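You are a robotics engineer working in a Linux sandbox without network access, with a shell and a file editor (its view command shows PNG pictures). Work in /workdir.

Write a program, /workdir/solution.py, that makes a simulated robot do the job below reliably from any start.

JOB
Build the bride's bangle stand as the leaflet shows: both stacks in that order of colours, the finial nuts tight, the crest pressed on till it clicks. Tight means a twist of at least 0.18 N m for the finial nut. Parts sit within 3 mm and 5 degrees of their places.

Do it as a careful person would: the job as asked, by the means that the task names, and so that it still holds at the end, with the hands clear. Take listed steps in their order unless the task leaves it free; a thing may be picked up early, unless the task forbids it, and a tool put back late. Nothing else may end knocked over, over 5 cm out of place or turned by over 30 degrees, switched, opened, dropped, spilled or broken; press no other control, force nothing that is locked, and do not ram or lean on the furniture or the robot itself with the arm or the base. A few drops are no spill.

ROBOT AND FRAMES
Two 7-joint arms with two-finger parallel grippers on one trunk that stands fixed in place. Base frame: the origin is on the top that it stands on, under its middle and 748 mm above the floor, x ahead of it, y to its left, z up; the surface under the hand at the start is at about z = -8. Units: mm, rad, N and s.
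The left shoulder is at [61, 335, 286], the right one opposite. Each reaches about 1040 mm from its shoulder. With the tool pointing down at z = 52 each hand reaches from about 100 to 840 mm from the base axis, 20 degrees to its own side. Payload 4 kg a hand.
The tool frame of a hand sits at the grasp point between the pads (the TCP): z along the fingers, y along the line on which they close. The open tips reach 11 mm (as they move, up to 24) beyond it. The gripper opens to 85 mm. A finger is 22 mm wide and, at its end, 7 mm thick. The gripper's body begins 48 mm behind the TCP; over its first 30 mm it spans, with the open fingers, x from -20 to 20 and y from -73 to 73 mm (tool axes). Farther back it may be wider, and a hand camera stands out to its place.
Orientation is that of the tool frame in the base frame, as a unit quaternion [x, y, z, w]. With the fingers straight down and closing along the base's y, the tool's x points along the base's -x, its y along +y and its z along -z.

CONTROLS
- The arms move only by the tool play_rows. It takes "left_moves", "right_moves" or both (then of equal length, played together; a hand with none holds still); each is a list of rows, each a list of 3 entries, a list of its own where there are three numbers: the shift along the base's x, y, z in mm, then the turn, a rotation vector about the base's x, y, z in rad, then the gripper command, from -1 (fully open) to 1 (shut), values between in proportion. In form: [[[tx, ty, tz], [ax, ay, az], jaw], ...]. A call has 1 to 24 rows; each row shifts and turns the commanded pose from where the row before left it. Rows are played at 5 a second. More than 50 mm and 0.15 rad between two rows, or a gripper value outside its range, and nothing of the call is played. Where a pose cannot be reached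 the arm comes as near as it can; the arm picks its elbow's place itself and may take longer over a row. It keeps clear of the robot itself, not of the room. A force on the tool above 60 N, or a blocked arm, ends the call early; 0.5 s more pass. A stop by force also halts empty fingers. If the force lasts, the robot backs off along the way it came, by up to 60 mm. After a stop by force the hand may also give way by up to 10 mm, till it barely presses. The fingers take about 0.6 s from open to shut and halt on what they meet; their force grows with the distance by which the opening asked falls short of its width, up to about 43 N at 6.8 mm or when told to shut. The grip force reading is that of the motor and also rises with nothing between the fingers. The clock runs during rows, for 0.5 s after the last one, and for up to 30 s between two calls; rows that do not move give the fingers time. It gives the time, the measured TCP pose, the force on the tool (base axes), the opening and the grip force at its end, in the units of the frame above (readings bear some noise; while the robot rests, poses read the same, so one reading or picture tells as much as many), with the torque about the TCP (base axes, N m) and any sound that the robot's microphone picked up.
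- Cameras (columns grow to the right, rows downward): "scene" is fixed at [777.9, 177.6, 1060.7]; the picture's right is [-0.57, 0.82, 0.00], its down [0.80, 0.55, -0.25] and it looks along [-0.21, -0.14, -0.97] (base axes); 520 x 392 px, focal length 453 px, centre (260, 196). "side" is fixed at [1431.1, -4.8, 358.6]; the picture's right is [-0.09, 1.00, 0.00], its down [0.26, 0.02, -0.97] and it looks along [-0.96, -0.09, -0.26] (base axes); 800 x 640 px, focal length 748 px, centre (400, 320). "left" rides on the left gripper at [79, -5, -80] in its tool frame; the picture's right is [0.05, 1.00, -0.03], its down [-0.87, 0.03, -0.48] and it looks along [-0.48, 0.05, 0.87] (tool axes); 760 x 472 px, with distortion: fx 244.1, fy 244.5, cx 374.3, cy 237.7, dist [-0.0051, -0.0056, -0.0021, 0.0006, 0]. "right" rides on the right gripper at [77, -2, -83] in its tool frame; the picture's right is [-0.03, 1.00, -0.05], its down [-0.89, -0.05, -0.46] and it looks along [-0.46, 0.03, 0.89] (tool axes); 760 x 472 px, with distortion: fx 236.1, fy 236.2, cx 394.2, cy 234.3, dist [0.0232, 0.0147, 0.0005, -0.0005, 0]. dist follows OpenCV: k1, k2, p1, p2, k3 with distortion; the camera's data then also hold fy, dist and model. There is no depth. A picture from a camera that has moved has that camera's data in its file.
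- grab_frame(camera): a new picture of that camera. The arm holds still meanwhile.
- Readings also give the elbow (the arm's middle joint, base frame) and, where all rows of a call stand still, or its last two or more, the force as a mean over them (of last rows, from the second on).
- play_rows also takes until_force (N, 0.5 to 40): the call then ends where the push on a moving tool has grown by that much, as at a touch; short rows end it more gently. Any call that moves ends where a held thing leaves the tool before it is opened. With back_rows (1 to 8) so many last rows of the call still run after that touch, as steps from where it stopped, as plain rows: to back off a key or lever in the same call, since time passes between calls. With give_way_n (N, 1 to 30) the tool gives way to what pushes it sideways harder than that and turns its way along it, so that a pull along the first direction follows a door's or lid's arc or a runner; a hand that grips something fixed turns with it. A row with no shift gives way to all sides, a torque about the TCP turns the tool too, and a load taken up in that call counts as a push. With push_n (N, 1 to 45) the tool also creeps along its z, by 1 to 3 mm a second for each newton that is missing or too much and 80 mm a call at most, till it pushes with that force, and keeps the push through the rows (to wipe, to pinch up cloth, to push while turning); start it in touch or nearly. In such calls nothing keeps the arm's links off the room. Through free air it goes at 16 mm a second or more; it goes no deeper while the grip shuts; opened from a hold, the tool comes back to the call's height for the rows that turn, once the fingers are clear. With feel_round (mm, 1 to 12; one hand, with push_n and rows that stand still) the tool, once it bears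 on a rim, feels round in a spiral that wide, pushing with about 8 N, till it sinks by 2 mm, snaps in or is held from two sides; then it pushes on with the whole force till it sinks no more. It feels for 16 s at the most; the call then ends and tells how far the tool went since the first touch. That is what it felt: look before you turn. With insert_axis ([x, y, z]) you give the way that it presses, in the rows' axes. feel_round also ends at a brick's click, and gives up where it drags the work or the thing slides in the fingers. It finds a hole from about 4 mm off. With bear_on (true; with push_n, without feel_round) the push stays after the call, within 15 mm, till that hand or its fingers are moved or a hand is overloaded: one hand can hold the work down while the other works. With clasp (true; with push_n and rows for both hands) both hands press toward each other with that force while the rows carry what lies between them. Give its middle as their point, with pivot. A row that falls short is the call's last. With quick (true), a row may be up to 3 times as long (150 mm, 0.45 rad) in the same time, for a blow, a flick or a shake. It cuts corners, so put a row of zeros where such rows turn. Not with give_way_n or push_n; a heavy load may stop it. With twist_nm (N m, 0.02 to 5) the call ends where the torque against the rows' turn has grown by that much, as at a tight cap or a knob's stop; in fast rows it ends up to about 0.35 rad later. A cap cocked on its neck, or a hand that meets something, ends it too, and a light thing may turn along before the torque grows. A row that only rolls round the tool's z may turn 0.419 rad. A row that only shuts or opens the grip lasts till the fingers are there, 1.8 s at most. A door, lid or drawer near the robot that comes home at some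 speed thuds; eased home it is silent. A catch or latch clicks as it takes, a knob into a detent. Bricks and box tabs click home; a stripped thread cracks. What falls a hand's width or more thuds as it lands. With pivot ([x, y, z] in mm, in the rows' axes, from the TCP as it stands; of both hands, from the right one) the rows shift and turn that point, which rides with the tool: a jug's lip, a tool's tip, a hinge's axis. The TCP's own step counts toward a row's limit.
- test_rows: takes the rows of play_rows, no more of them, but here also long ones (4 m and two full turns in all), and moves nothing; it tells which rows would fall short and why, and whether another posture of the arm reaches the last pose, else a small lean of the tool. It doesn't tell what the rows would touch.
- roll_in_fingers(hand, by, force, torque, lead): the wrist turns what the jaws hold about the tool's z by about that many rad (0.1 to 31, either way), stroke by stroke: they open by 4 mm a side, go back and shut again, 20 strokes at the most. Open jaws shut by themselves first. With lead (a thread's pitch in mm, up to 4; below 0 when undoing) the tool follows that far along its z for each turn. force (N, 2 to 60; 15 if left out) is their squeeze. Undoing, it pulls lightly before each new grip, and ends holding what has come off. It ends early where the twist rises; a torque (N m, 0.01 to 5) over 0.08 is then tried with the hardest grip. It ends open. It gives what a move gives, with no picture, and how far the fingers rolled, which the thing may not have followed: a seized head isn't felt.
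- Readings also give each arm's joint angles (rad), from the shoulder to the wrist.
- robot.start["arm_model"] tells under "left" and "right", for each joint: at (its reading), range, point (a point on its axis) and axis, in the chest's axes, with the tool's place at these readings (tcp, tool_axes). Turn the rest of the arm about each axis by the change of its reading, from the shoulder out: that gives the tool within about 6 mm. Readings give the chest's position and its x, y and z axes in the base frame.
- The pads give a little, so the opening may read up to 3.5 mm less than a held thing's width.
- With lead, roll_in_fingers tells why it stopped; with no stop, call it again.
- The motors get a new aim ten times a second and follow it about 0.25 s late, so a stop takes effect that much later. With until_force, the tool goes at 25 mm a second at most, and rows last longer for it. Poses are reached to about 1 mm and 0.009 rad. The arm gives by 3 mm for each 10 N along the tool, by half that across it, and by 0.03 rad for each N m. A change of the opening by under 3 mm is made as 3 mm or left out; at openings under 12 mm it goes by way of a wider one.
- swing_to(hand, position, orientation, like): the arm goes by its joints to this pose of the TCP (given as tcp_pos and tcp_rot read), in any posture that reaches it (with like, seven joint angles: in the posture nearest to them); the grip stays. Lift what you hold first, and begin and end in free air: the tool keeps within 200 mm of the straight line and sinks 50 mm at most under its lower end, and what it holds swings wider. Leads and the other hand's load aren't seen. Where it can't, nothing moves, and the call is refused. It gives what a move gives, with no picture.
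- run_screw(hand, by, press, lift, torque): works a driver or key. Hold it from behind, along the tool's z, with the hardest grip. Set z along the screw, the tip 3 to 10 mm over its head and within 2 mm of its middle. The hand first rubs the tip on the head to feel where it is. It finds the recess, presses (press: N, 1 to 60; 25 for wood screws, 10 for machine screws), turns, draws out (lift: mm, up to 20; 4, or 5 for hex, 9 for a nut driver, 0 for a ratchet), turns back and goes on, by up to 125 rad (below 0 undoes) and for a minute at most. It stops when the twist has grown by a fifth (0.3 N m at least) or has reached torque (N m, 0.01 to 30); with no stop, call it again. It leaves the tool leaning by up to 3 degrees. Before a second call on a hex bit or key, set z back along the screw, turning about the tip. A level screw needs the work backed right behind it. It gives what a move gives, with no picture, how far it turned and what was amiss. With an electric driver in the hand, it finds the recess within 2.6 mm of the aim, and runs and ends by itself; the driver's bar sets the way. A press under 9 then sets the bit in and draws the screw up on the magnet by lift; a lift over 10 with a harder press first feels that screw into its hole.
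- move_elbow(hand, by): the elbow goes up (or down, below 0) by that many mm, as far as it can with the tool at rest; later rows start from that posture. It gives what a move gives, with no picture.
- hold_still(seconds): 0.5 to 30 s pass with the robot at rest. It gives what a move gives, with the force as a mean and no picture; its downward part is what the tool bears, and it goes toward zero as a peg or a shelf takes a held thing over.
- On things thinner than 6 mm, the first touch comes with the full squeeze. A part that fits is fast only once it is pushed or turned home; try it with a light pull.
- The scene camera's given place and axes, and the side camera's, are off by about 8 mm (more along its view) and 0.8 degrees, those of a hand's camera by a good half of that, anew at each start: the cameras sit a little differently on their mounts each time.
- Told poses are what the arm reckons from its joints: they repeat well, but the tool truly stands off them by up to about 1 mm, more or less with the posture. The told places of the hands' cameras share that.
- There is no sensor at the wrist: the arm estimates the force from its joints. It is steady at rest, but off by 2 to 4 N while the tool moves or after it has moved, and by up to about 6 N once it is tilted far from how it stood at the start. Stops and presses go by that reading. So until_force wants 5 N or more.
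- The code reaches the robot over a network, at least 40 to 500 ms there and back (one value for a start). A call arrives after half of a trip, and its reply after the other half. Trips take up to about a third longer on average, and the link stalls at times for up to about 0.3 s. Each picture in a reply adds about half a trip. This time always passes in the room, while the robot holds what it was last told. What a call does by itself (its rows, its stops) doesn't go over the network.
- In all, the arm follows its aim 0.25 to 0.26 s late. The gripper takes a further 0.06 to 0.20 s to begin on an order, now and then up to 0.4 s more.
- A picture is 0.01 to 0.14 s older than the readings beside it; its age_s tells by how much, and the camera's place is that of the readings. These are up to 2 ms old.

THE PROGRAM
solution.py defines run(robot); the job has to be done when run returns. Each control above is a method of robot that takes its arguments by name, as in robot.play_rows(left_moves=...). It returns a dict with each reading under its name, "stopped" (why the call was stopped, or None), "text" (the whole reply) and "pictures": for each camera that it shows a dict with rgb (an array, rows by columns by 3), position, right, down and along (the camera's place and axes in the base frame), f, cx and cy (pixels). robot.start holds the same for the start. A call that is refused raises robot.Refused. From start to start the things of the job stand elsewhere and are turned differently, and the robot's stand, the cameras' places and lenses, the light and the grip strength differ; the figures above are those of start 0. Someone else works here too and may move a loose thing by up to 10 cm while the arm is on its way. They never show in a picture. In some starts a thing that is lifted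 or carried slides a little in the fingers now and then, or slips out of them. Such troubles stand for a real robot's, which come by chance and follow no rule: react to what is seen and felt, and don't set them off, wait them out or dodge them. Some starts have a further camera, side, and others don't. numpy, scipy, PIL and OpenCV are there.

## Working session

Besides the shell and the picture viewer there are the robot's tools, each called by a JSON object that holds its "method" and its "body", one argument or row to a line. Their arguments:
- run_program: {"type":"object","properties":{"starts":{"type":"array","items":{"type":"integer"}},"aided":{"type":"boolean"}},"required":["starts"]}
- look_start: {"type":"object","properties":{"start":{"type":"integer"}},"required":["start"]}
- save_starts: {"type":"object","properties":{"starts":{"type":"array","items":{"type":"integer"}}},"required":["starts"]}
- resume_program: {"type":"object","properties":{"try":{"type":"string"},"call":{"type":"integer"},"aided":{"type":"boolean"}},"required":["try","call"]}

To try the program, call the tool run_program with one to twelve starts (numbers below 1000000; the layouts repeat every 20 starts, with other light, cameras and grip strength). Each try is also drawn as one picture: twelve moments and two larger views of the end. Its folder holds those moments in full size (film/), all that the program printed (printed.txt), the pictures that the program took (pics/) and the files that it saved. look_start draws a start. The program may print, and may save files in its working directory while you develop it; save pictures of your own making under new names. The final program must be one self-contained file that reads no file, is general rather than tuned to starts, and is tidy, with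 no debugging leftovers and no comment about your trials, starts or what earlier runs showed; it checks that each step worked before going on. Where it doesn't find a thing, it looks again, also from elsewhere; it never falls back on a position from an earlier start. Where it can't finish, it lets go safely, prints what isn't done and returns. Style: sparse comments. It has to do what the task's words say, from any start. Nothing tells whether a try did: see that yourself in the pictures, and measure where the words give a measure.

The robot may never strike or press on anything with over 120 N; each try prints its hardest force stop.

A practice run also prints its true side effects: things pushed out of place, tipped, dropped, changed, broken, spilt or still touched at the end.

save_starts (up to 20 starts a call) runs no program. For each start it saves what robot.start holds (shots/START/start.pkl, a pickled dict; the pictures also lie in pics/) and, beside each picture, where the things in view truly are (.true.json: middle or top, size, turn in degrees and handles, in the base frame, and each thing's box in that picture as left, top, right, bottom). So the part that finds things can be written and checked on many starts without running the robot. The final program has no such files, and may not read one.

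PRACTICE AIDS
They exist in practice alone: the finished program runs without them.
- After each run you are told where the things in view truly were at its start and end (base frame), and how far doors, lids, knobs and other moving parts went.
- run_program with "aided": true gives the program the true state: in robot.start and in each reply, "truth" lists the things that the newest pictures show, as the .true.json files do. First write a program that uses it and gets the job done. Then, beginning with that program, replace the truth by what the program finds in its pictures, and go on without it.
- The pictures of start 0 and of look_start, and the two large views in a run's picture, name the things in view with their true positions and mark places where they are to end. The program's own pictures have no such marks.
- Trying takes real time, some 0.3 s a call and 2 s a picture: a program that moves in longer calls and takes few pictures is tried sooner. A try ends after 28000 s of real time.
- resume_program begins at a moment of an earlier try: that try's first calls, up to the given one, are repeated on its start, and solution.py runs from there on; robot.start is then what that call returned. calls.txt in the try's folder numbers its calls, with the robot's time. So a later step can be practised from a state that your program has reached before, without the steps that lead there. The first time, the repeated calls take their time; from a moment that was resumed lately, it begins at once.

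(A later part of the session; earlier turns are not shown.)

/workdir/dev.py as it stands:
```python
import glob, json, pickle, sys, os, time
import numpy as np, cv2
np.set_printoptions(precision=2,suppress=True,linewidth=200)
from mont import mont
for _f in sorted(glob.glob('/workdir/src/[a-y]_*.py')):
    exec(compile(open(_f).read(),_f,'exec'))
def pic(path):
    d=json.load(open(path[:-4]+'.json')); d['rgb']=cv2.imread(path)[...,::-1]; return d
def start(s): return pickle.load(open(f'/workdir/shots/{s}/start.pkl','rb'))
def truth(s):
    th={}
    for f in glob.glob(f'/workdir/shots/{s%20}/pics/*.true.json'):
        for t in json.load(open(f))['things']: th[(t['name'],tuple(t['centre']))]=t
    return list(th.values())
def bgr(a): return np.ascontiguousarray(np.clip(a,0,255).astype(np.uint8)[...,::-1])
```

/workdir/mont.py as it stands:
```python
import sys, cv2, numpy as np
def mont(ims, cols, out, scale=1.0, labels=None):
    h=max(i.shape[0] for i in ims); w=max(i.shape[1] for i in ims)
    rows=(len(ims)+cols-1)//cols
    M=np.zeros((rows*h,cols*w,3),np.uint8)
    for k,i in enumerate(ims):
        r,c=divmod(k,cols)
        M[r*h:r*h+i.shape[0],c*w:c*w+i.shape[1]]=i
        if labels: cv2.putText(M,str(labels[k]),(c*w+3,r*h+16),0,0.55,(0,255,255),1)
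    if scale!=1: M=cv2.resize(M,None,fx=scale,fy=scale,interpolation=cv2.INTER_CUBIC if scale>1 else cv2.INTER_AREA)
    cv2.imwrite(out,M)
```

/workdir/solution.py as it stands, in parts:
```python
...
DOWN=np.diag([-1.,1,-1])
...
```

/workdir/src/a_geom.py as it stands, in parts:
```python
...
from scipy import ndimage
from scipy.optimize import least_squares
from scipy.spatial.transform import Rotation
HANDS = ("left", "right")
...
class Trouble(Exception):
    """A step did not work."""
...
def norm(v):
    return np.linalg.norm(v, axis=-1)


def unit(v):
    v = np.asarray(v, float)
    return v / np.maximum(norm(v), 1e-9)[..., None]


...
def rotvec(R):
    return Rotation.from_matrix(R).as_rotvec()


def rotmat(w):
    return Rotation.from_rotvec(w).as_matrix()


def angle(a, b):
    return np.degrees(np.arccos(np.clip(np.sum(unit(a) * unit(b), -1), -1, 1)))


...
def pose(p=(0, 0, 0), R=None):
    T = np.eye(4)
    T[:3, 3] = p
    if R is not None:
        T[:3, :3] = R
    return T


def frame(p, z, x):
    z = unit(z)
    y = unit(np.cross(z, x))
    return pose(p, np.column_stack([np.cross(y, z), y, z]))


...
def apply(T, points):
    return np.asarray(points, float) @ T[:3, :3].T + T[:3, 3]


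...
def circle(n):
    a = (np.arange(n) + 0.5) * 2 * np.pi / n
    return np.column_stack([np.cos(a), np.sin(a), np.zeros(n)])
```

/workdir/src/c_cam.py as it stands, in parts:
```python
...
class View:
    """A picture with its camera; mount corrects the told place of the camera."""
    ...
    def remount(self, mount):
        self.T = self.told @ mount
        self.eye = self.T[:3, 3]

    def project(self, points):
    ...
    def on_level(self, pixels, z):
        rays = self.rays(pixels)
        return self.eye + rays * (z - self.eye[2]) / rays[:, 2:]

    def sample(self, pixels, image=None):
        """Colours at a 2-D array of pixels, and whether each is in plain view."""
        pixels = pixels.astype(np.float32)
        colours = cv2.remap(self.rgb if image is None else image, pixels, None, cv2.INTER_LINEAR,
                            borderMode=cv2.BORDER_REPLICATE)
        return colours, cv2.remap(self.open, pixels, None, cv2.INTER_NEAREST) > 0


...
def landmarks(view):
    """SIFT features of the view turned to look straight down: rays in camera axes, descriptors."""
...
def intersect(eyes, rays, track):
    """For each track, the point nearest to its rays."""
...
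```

```bash
cd /workdir; cat >> src/c_cam.py <<'E'
def link_landmarks(views, slack):
    """Tracks of features seen in several views: view index, track index and ray of each sighting."""
    marks = [view.marks for view in views]
    first = np.cumsum([0] + [len(m[0]) for m in marks])
    links = []
    for i, j in itertools.combinations(range(len(views)), 2):
        base = views[j].eye - views[i].eye
        if norm(base) < 30 or min(len(marks[i][0]), len(marks[j][0])) < 5:
            continue
        a, b = marks[i][0] @ views[i].T[:3, :3].T, marks[j][0] @ views[j].T[:3, :3].T
        unlike = np.sqrt(np.maximum(2 - 2 * unit(np.sqrt(marks[i][1])) @ unit(np.sqrt(marks[j][1])).T, 0))
        unlike[abs(unit(np.cross(a, base)) @ b.T) > slack] = 0.6
        best, rows = unlike.argmin(1), np.arange(len(a))
        second = np.partition(unlike, 1, 1)[:, 1]
        good = (unlike.argmin(0)[best] == rows) & (unlike[rows, best] < np.minimum(0.75 * second, 0.4))
        links.append(np.column_stack([first[i] + rows[good], first[j] + best[good]]))
    links = np.concatenate(links)
    graph = coo_matrix((np.ones(len(links)), links.T), shape=(first[-1],) * 2)
    track = connected_components(graph, directed=False)[1]
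    index = np.repeat(np.arange(len(views)), np.diff(first))
    rays = np.concatenate([m[0] for m in marks])
    return index, track, rays


def calibrate(views, mount):
    """Finds how the camera truly sits on the hand. Returns that and the features' places."""
    x = np.concatenate([mount[:3, 3], 300 * rotvec(mount[:3, :3])])
    told = np.array([view.told for view in views])

    def misses(x):
        T = (told @ pose(x[:3], rotmat(x[3:] / 300)))[index]
        eyes, world = T[:, :3, 3], (T[:, :3, :3] @ rays[..., None])[..., 0]
        points = intersect(eyes, world, track)
        return 240 * (unit(points[track] - eyes) - world), points

    for view in views:
        if not hasattr(view, "marks"):
            view.marks = landmarks(view)
    for slack, limit in ((0.05, 7.0), (0.012, 1.8)):
        index, track, rays = link_landmarks(views, slack)
        keep = np.bincount(track)[track] > 1
        for cut in (4 * limit, limit, None):
            keep &= np.bincount(track, keep)[track] > 1
            index, rays, track = index[keep], rays[keep], np.unique(track[keep], return_inverse=True)[1]
            if len(track) < 60:
                raise Trouble("too few features to find the camera's place")
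            keep = norm(misses(x)[0]) < (cut or np.inf)
        x = least_squares(lambda x: np.append(misses(x)[0], 0.1 * x), x, loss="soft_l1", f_scale=0.4).x
        mount = pose(x[:3], rotmat(x[3:] / 300))
        for view in views:
            view.remount(mount)
    miss, points = misses(x)
    calibrate.info = (x, len(track), np.median(norm(miss)), index, track, rays) #DEV
    return mount, points[np.bincount(track) > 2]


E
sed -i 's/^from scipy.optimize import least_squares/&\nfrom scipy.sparse import coo_matrix\nfrom scipy.sparse.csgraph import connected_components/' src/a_geom.py
cat > t3.py <<'E'
from dev import *
for s in (0,4,12,17):
  for h in HANDS:
    fs=sorted(glob.glob(f'runs/003_start{s}/pics/*_{h}.png'))[:10]
    V=[View(pic(f)) for f in fs]
    g=np.max([cv2.cvtColor(v.rgb,cv2.COLOR_RGB2GRAY) for v in V],0)
    for v in V: v.open=cv2.erode((g>75).astype(np.uint8),np.ones((7,7)))
    t=time.time(); m,P=calibrate(V,np.eye(4))
    x,n,e,index,track,rays=calibrate.info
    print(s,h,x,n,round(e,2),len(P),round(time.time()-t,1), np.bincount(index))
    told=np.array([v.told for v in V])
    def f(x):
        T=(told@pose(x[:3],rotmat(x[3:6]/300)))[index]
        r=rays/rays[:,2:]; r2=(r[:,:2]**2).sum(1,keepdims=True); r[:,:2]=r[:,:2]*(1+x[6]/240+x[9]/240*r2)+x[7:9]/240
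        eyes,w=T[:,:3,3],(T[:,:3,:3]@unit(r)[...,None])[...,0]
        p=intersect(eyes,w,track); return 240*(unit(p[track]-eyes)-w)
    y=least_squares(lambda x:f(x).ravel(),np.append(x,[0,0,0,0]),loss='soft_l1',f_scale=.4).x
    print('     ',y,np.median(norm(f(y))))
E
python3 t3.py
```

```text
0 left [-0.94  2.36 -1.36  0.81  1.05  1.5 ] 2790 0.12 473 3.8 [402 396 198 196 190 321 321 293 257 216]
      [-0.98  2.28 -1.14  0.94  0.98  1.49  0.07  0.1   0.16  0.01] 0.11347316588750485
0 right [-5.27  2.22  0.49 -0.16 -0.51  1.27] 2301 0.2 401 3.4 [283 274 289 257 217 161 340 175 150 155]
      [-5.06  2.31 -0.08 -0.43 -0.44  1.3  -0.26 -0.24 -0.33 -0.22] 0.19968226166220765
4 left [ 0.88 -1.44 -6.31  4.65 -0.3  -1.12] 2534 0.25 418 4.2 [378 357 207 205 207 233 344 229 174 200]
      [ 0.82 -1.77 -6.03  5.06 -0.36 -1.   -0.38  0.03  0.56  0.5 ] 0.23140177225250236
4 right [  4.52   1.47 -11.15  -0.35   0.42   1.04] 2372 0.11 394 3.3 [261 265 208 199 201 239 209 318 248 224]
      [  4.47   1.59 -11.18  -0.38   0.31   1.02   0.04   0.17  -0.14  -0.01] 0.11393591602446451
12 left [-3.25  0.83  1.71  0.95  0.92  0.37] 3774 0.19 643 4.1 [381 533 259 264 270 289 404 539 386 449]
      [-3.29  0.76  1.66  0.78  0.89  0.35 -0.21  0.09 -0.07  0.3 ] 0.18570976275591966
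12 right [-0.6  -0.48 -5.7   0.24 -2.69 -0.19] 2460 0.13 368 3.5 [298 341 258 252 205 317 316 202 142 129]
      [-0.7  -1.59 -4.02  0.55 -2.29 -0.23  0.61 -0.37  0.59  0.21] 0.10100825101698911
17 left [ 2.82  4.43 -2.26 -0.69  0.71  0.68] 1669 0.15 272 2.8 [100 250 266 245 206 168 195  75  25 139]
      [ 2.91  4.35 -2.48 -1.01  0.94  0.66 -0.26 -0.25 -0.21  0.34] 0.14732597339158618
17 right [-1.23  0.26 -3.37  0.46  1.44  0.65] 2184 0.13 346 3.1 [239 299 251 255 249 265 236 211  52 127]
      [-1.28  0.36 -3.54  0.6   1.39  0.65 -0.06  0.09  0.07 -0.13] 0.13252455145497943
```

```bash
cd /workdir; cat > t4.py <<'E'
from dev import *
out=[];M={}
for s in (0,4,12,17):
  d=start(s)
  for h in HANDS:
    fs=sorted(glob.glob(f'runs/003_start{s}/pics/*_{h}.png'))[:10]
    V=[View(pic(f)) for f in fs]
    g=np.max([cv2.cvtColor(v.rgb,cv2.COLOR_RGB2GRAY) for v in V],0)
    for v in V: v.open=cv2.erode((g>75).astype(np.uint8),np.ones((7,7)))
    m,P=calibrate(V,np.eye(4)); M[s,h]=(m,P)
    T=pose(d[h+'_tcp_pos'],Rotation.from_quat(d[h+'_tcp_rot']).as_matrix())
    print(s,h,(inv(T)@V[0].told)[:3,3],(inv(T)@V[0].T)[:3,3],(inv(T)@V[0].T)[:3,2])
    w=d[h+'_width']/2
    im=np.mean([v.rgb for v in V],0); im=255*(im/255)**.6
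    for sg in (-1,1):
        pts=[[x,sg*y,11] for x,y in ((-11,w),(11,w),(11,w+7))]+[[11,sg*w,11-37.5],[-11,sg*w,11-37.5]]
        px=V[0].project(apply(T,pts)); c=np.round(px.mean(0)).astype(int)-[45,50]
        cr=cv2.resize(bgr(im[c[1]:c[1]+115,c[0]:c[0]+90]),None,fx=4,fy=4,interpolation=cv2.INTER_CUBIC)
        for p in px: cv2.circle(cr,tuple(np.round((p-c+.5)*4-.5).astype(int)),2,(0,0,255),-1)
        if s in (0,4): out.append(cr)
pickle.dump(M,open('v/M3.pkl','wb'))
mont(out,4,'v/a.png')
E
python3 t4.py
```

```text
0 left [ 79.39  -5.56 -79.4 ] [ 77.94  -6.49 -81.71] [-0.48  0.05  0.88]
0 right [ 76.34  -0.45 -81.75] [ 74.29  -5.81 -82.06] [-0.46  0.03  0.89]
4 left [ 78.21  -4.19 -75.69] [ 82.01  -2.91 -80.84] [-0.39 -0.05  0.92]
4 right [ 80.05   3.44 -79.26] [ 83.41   7.33 -90.23] [-0.4   0.06  0.91]
12 left [ 85.5   2.2 -79.2] [ 83.85  -1.03 -78.19] [-0.4  -0.03  0.91]
12 right [ 77.9   5.3 -75.5] [ 81.19   4.66 -80.17] [-0.5  -0.    0.86]
17 left [ 84.4  -0.8 -80.8] [ 81.31   1.55 -85.  ] [-0.46  0.03  0.89]
17 right [ 77.    0.1 -78.6] [ 78.16  -1.05 -81.8 ] [-0.44 -0.01  0.9 ]
```

View /workdir/v/a.png

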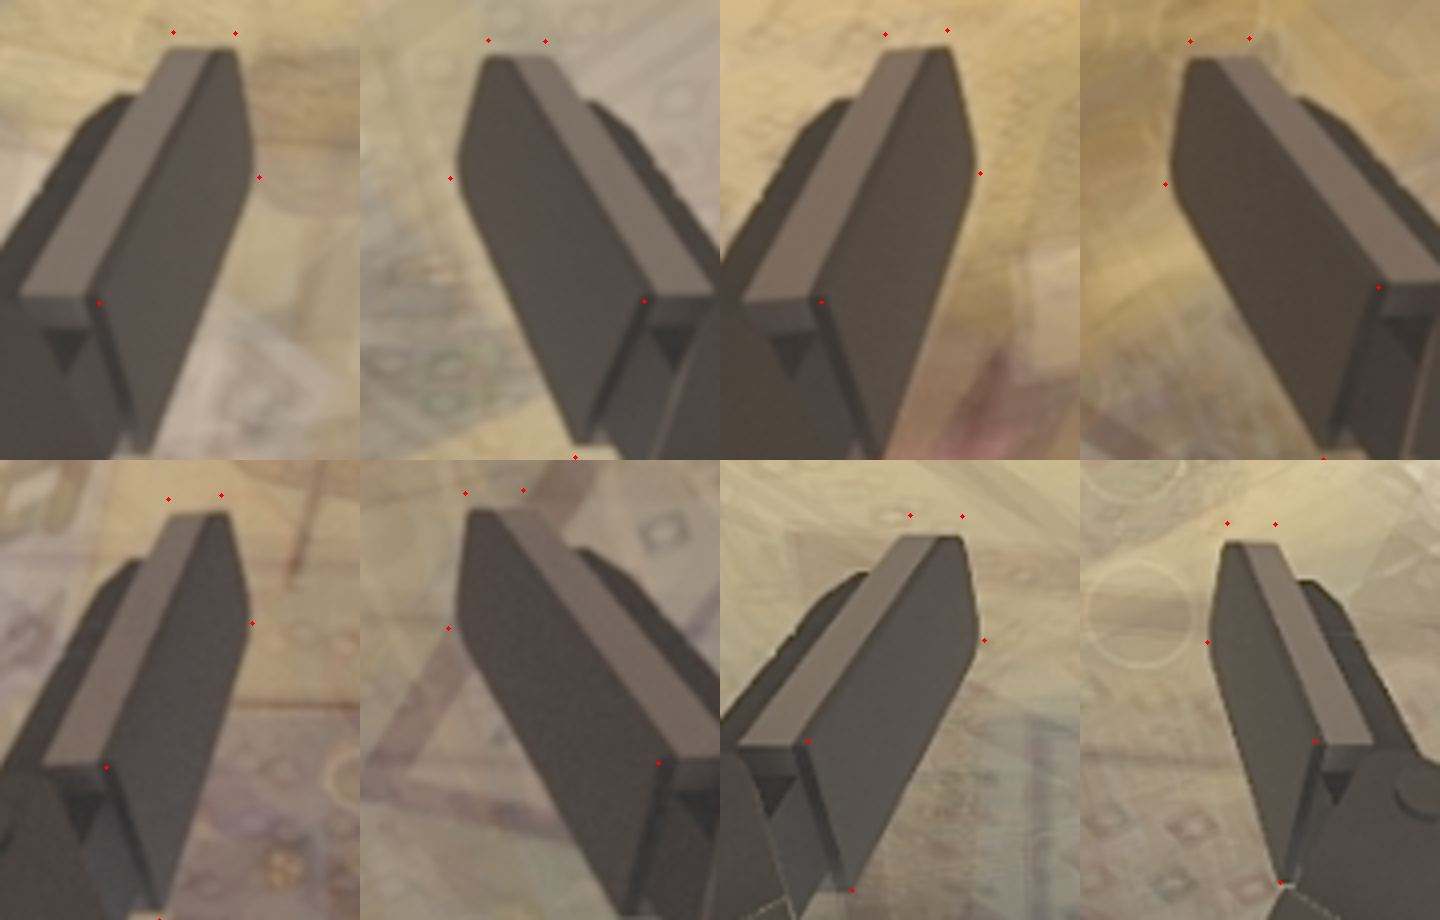

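```bash
cd /workdir; cat > t5.py <<'E'
from dev import *
M=pickle.load(open('v/M3.pkl','rb')); out=[]
rng=np.random.default_rng(0)
for s in (0,4,12,17):
    P=np.vstack([M[s,h][1] for h in HANDS]); P=P[(P[:,2]>20)&(P[:,2]<300)&(norm(P[:,:2]-[400,0])<600)]
    best=0
    for _ in range(500):
        a,b,c=P[rng.choice(len(P),3,replace=False)]; n=unit(np.cross(b-a,c-a)); i=abs((P-a)@n)<2
        if i.sum()>np.sum(best): best=i
    Q=P[best]; c=Q.mean(0); n=np.linalg.svd(Q-c)[2][2]; n*=np.sign(n[2])
    zt=[t for t in truth(s) if 'base' in t['name']][0]['foot_top_z'][0]
    F=frame(c,n,np.cross(EZ,n)); F[:3,3]-=F[:3,1]*(c[2]-zt)/F[2,1]
    print(s,len(P),len(Q),angle(n,EZ),F[:3,3],np.std((Q-c)@n))
    u,v=np.meshgrid(np.arange(-300,300,.7),np.arange(340,-20,-.7)); G=apply(F,np.stack([u,v,0*u],-1))
    acc=0;W=1e-12
    for h in HANDS:
        V=[View(pic(f),M[s,h][0]) for f in sorted(glob.glob(f'runs/003_start{s}/pics/*_{h}.png'))[:10]]
        g=np.max([cv2.cvtColor(v.rgb,cv2.COLOR_RGB2GRAY) for v in V],0)
        for v in V:
            v.open=cv2.erode((g>75).astype(np.uint8),np.ones((7,7)))
            im,ok=v.sample(v.project(G)); w=ok*(np.maximum(unit(v.eye-G)@n,0)*300/norm(v.eye-G))**8
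            acc=acc+im*w[...,None];W=W+w[...,None]
    out.append(bgr(acc/W))
mont(out,2,'v/a.png')
E
python3 t5.py
python3 -c "
from dev import *
a=cv2.imread('shots/6/pics/000_side.png')[0:230,380:580]; b=cv2.imread('shots/15/pics/000_side.png')[0:230,350:550]; c=cv2.imread('shots/0/pics/000_side.png')[0:230,170:370]
d=cv2.imread('shots/12/pics/000_side.png')[20:250,300:500]
mont([a,b,c,d],4,'v/b.png',2.3)"
```

```text
0 235 184 59.751985492156905 [ 376.31 -208.88   -8.  ] 0.8543046682398827
4 285 179 59.720515385420065 [289.85  15.55  -8.  ] 0.9877434285444612
12 489 423 60.02204019488153 [437.24 215.55  -5.  ] 0.8058120589291363
17 154 154 33.60186427411208 [375.72  -0.02  -9.  ] 30.75399158115462
```

View /workdir/v/a.png

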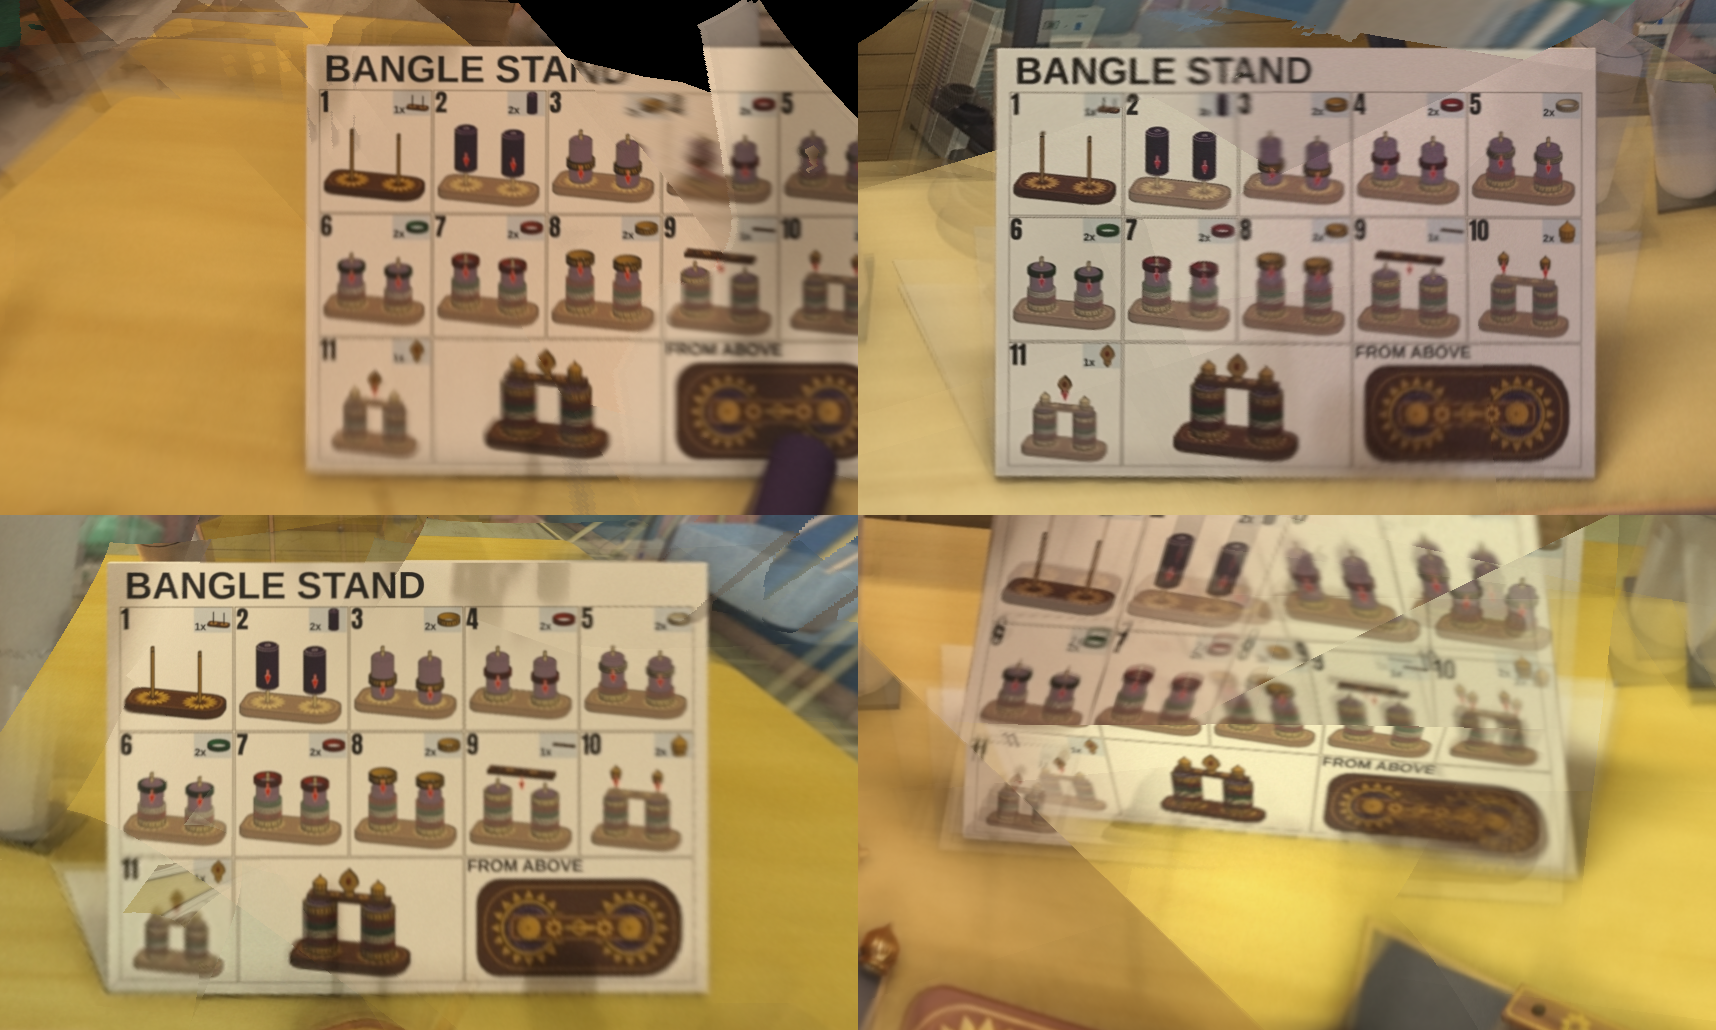

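View /workdir/v/b.png

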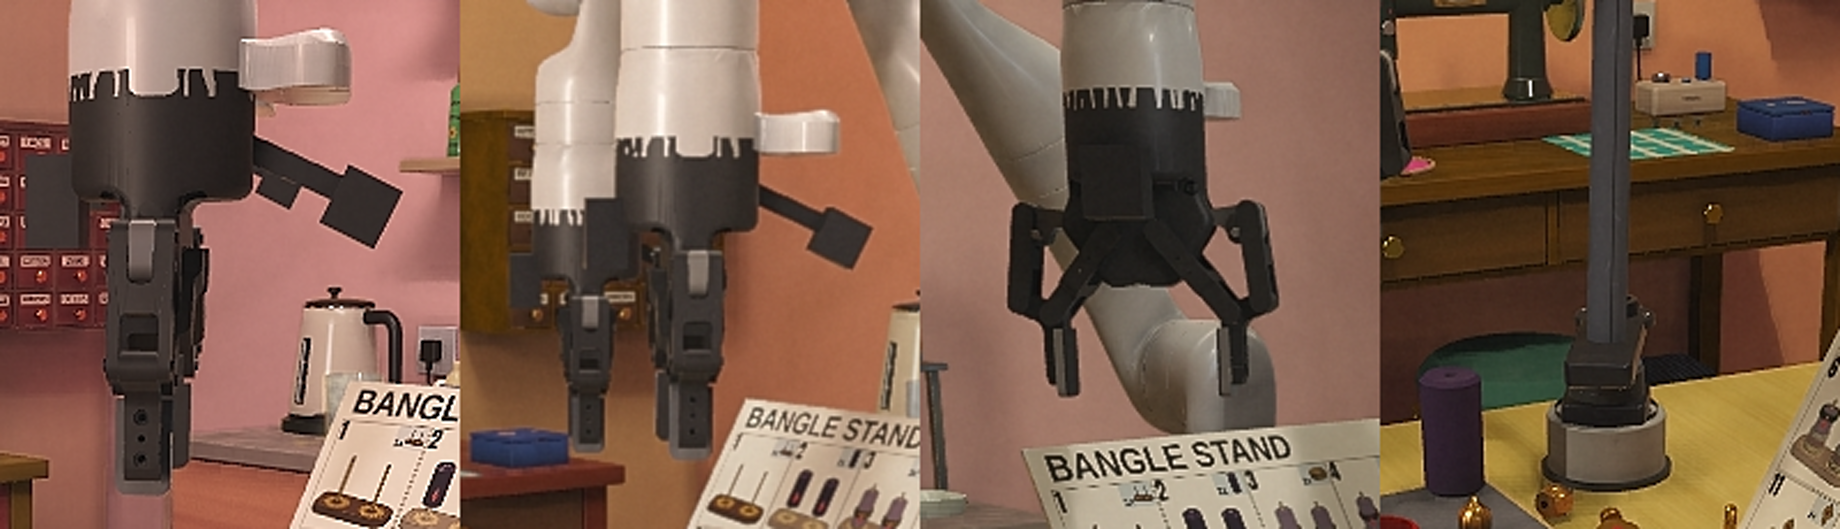

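```bash
cd /workdir; cat > t6.py <<'E'
from dev import *
out=[]
def grid(v,O,ex,ey,ur,vr,k,step=20):
    u,w=np.meshgrid(np.arange(*ur,1/k),np.arange(*vr,1/k))
    im=v.sample(v.project(O+u[...,None]*ex+w[...,None]*ey))[0]; im=bgr(255*(im/255)**.6)
    for a in range(-1000,1000,step):
        for b in range(-1000,1000,step): cv2.circle(im,(int((a-ur[0])*k),int((b-vr[0])*k)),2 if a%100==0 and b%100==0 else 1,(0,0,255) if a*b==0 else (0,255,0),-1)
    return im
for s,h,ax in ((6,'left',0),(0,'right',1)):
    d=start(s); v=View(d['pictures']['side']); p=np.array(d[h+'_tcp_pos'])
    out.append(grid(v,p,DOWN[:,ax],DOWN[:,2],(-100,130),(-230,40),2))
for s,ex in ((0,EY),(15,EX)):
    v=View(start(s)['pictures']['side']); out.append(grid(v,np.zeros(3),ex,-EZ,(-260,200),(-500,40),1,50))
mont(out,4,'v/a.png')
print(View(start(0)['pictures']['side']).on_level([[476,313]],-8),View(start(12)['pictures']['side']).on_level([[398,222]],-5),View(start(14)['pictures']['side']).on_level([[340,280]],-9))
E
python3 t6.py
```

```text
[[ 6.48 14.08 -8.  ]] [[ 7.53  3.28 -5.  ]] [[-26.47  22.63  -9.  ]]
```

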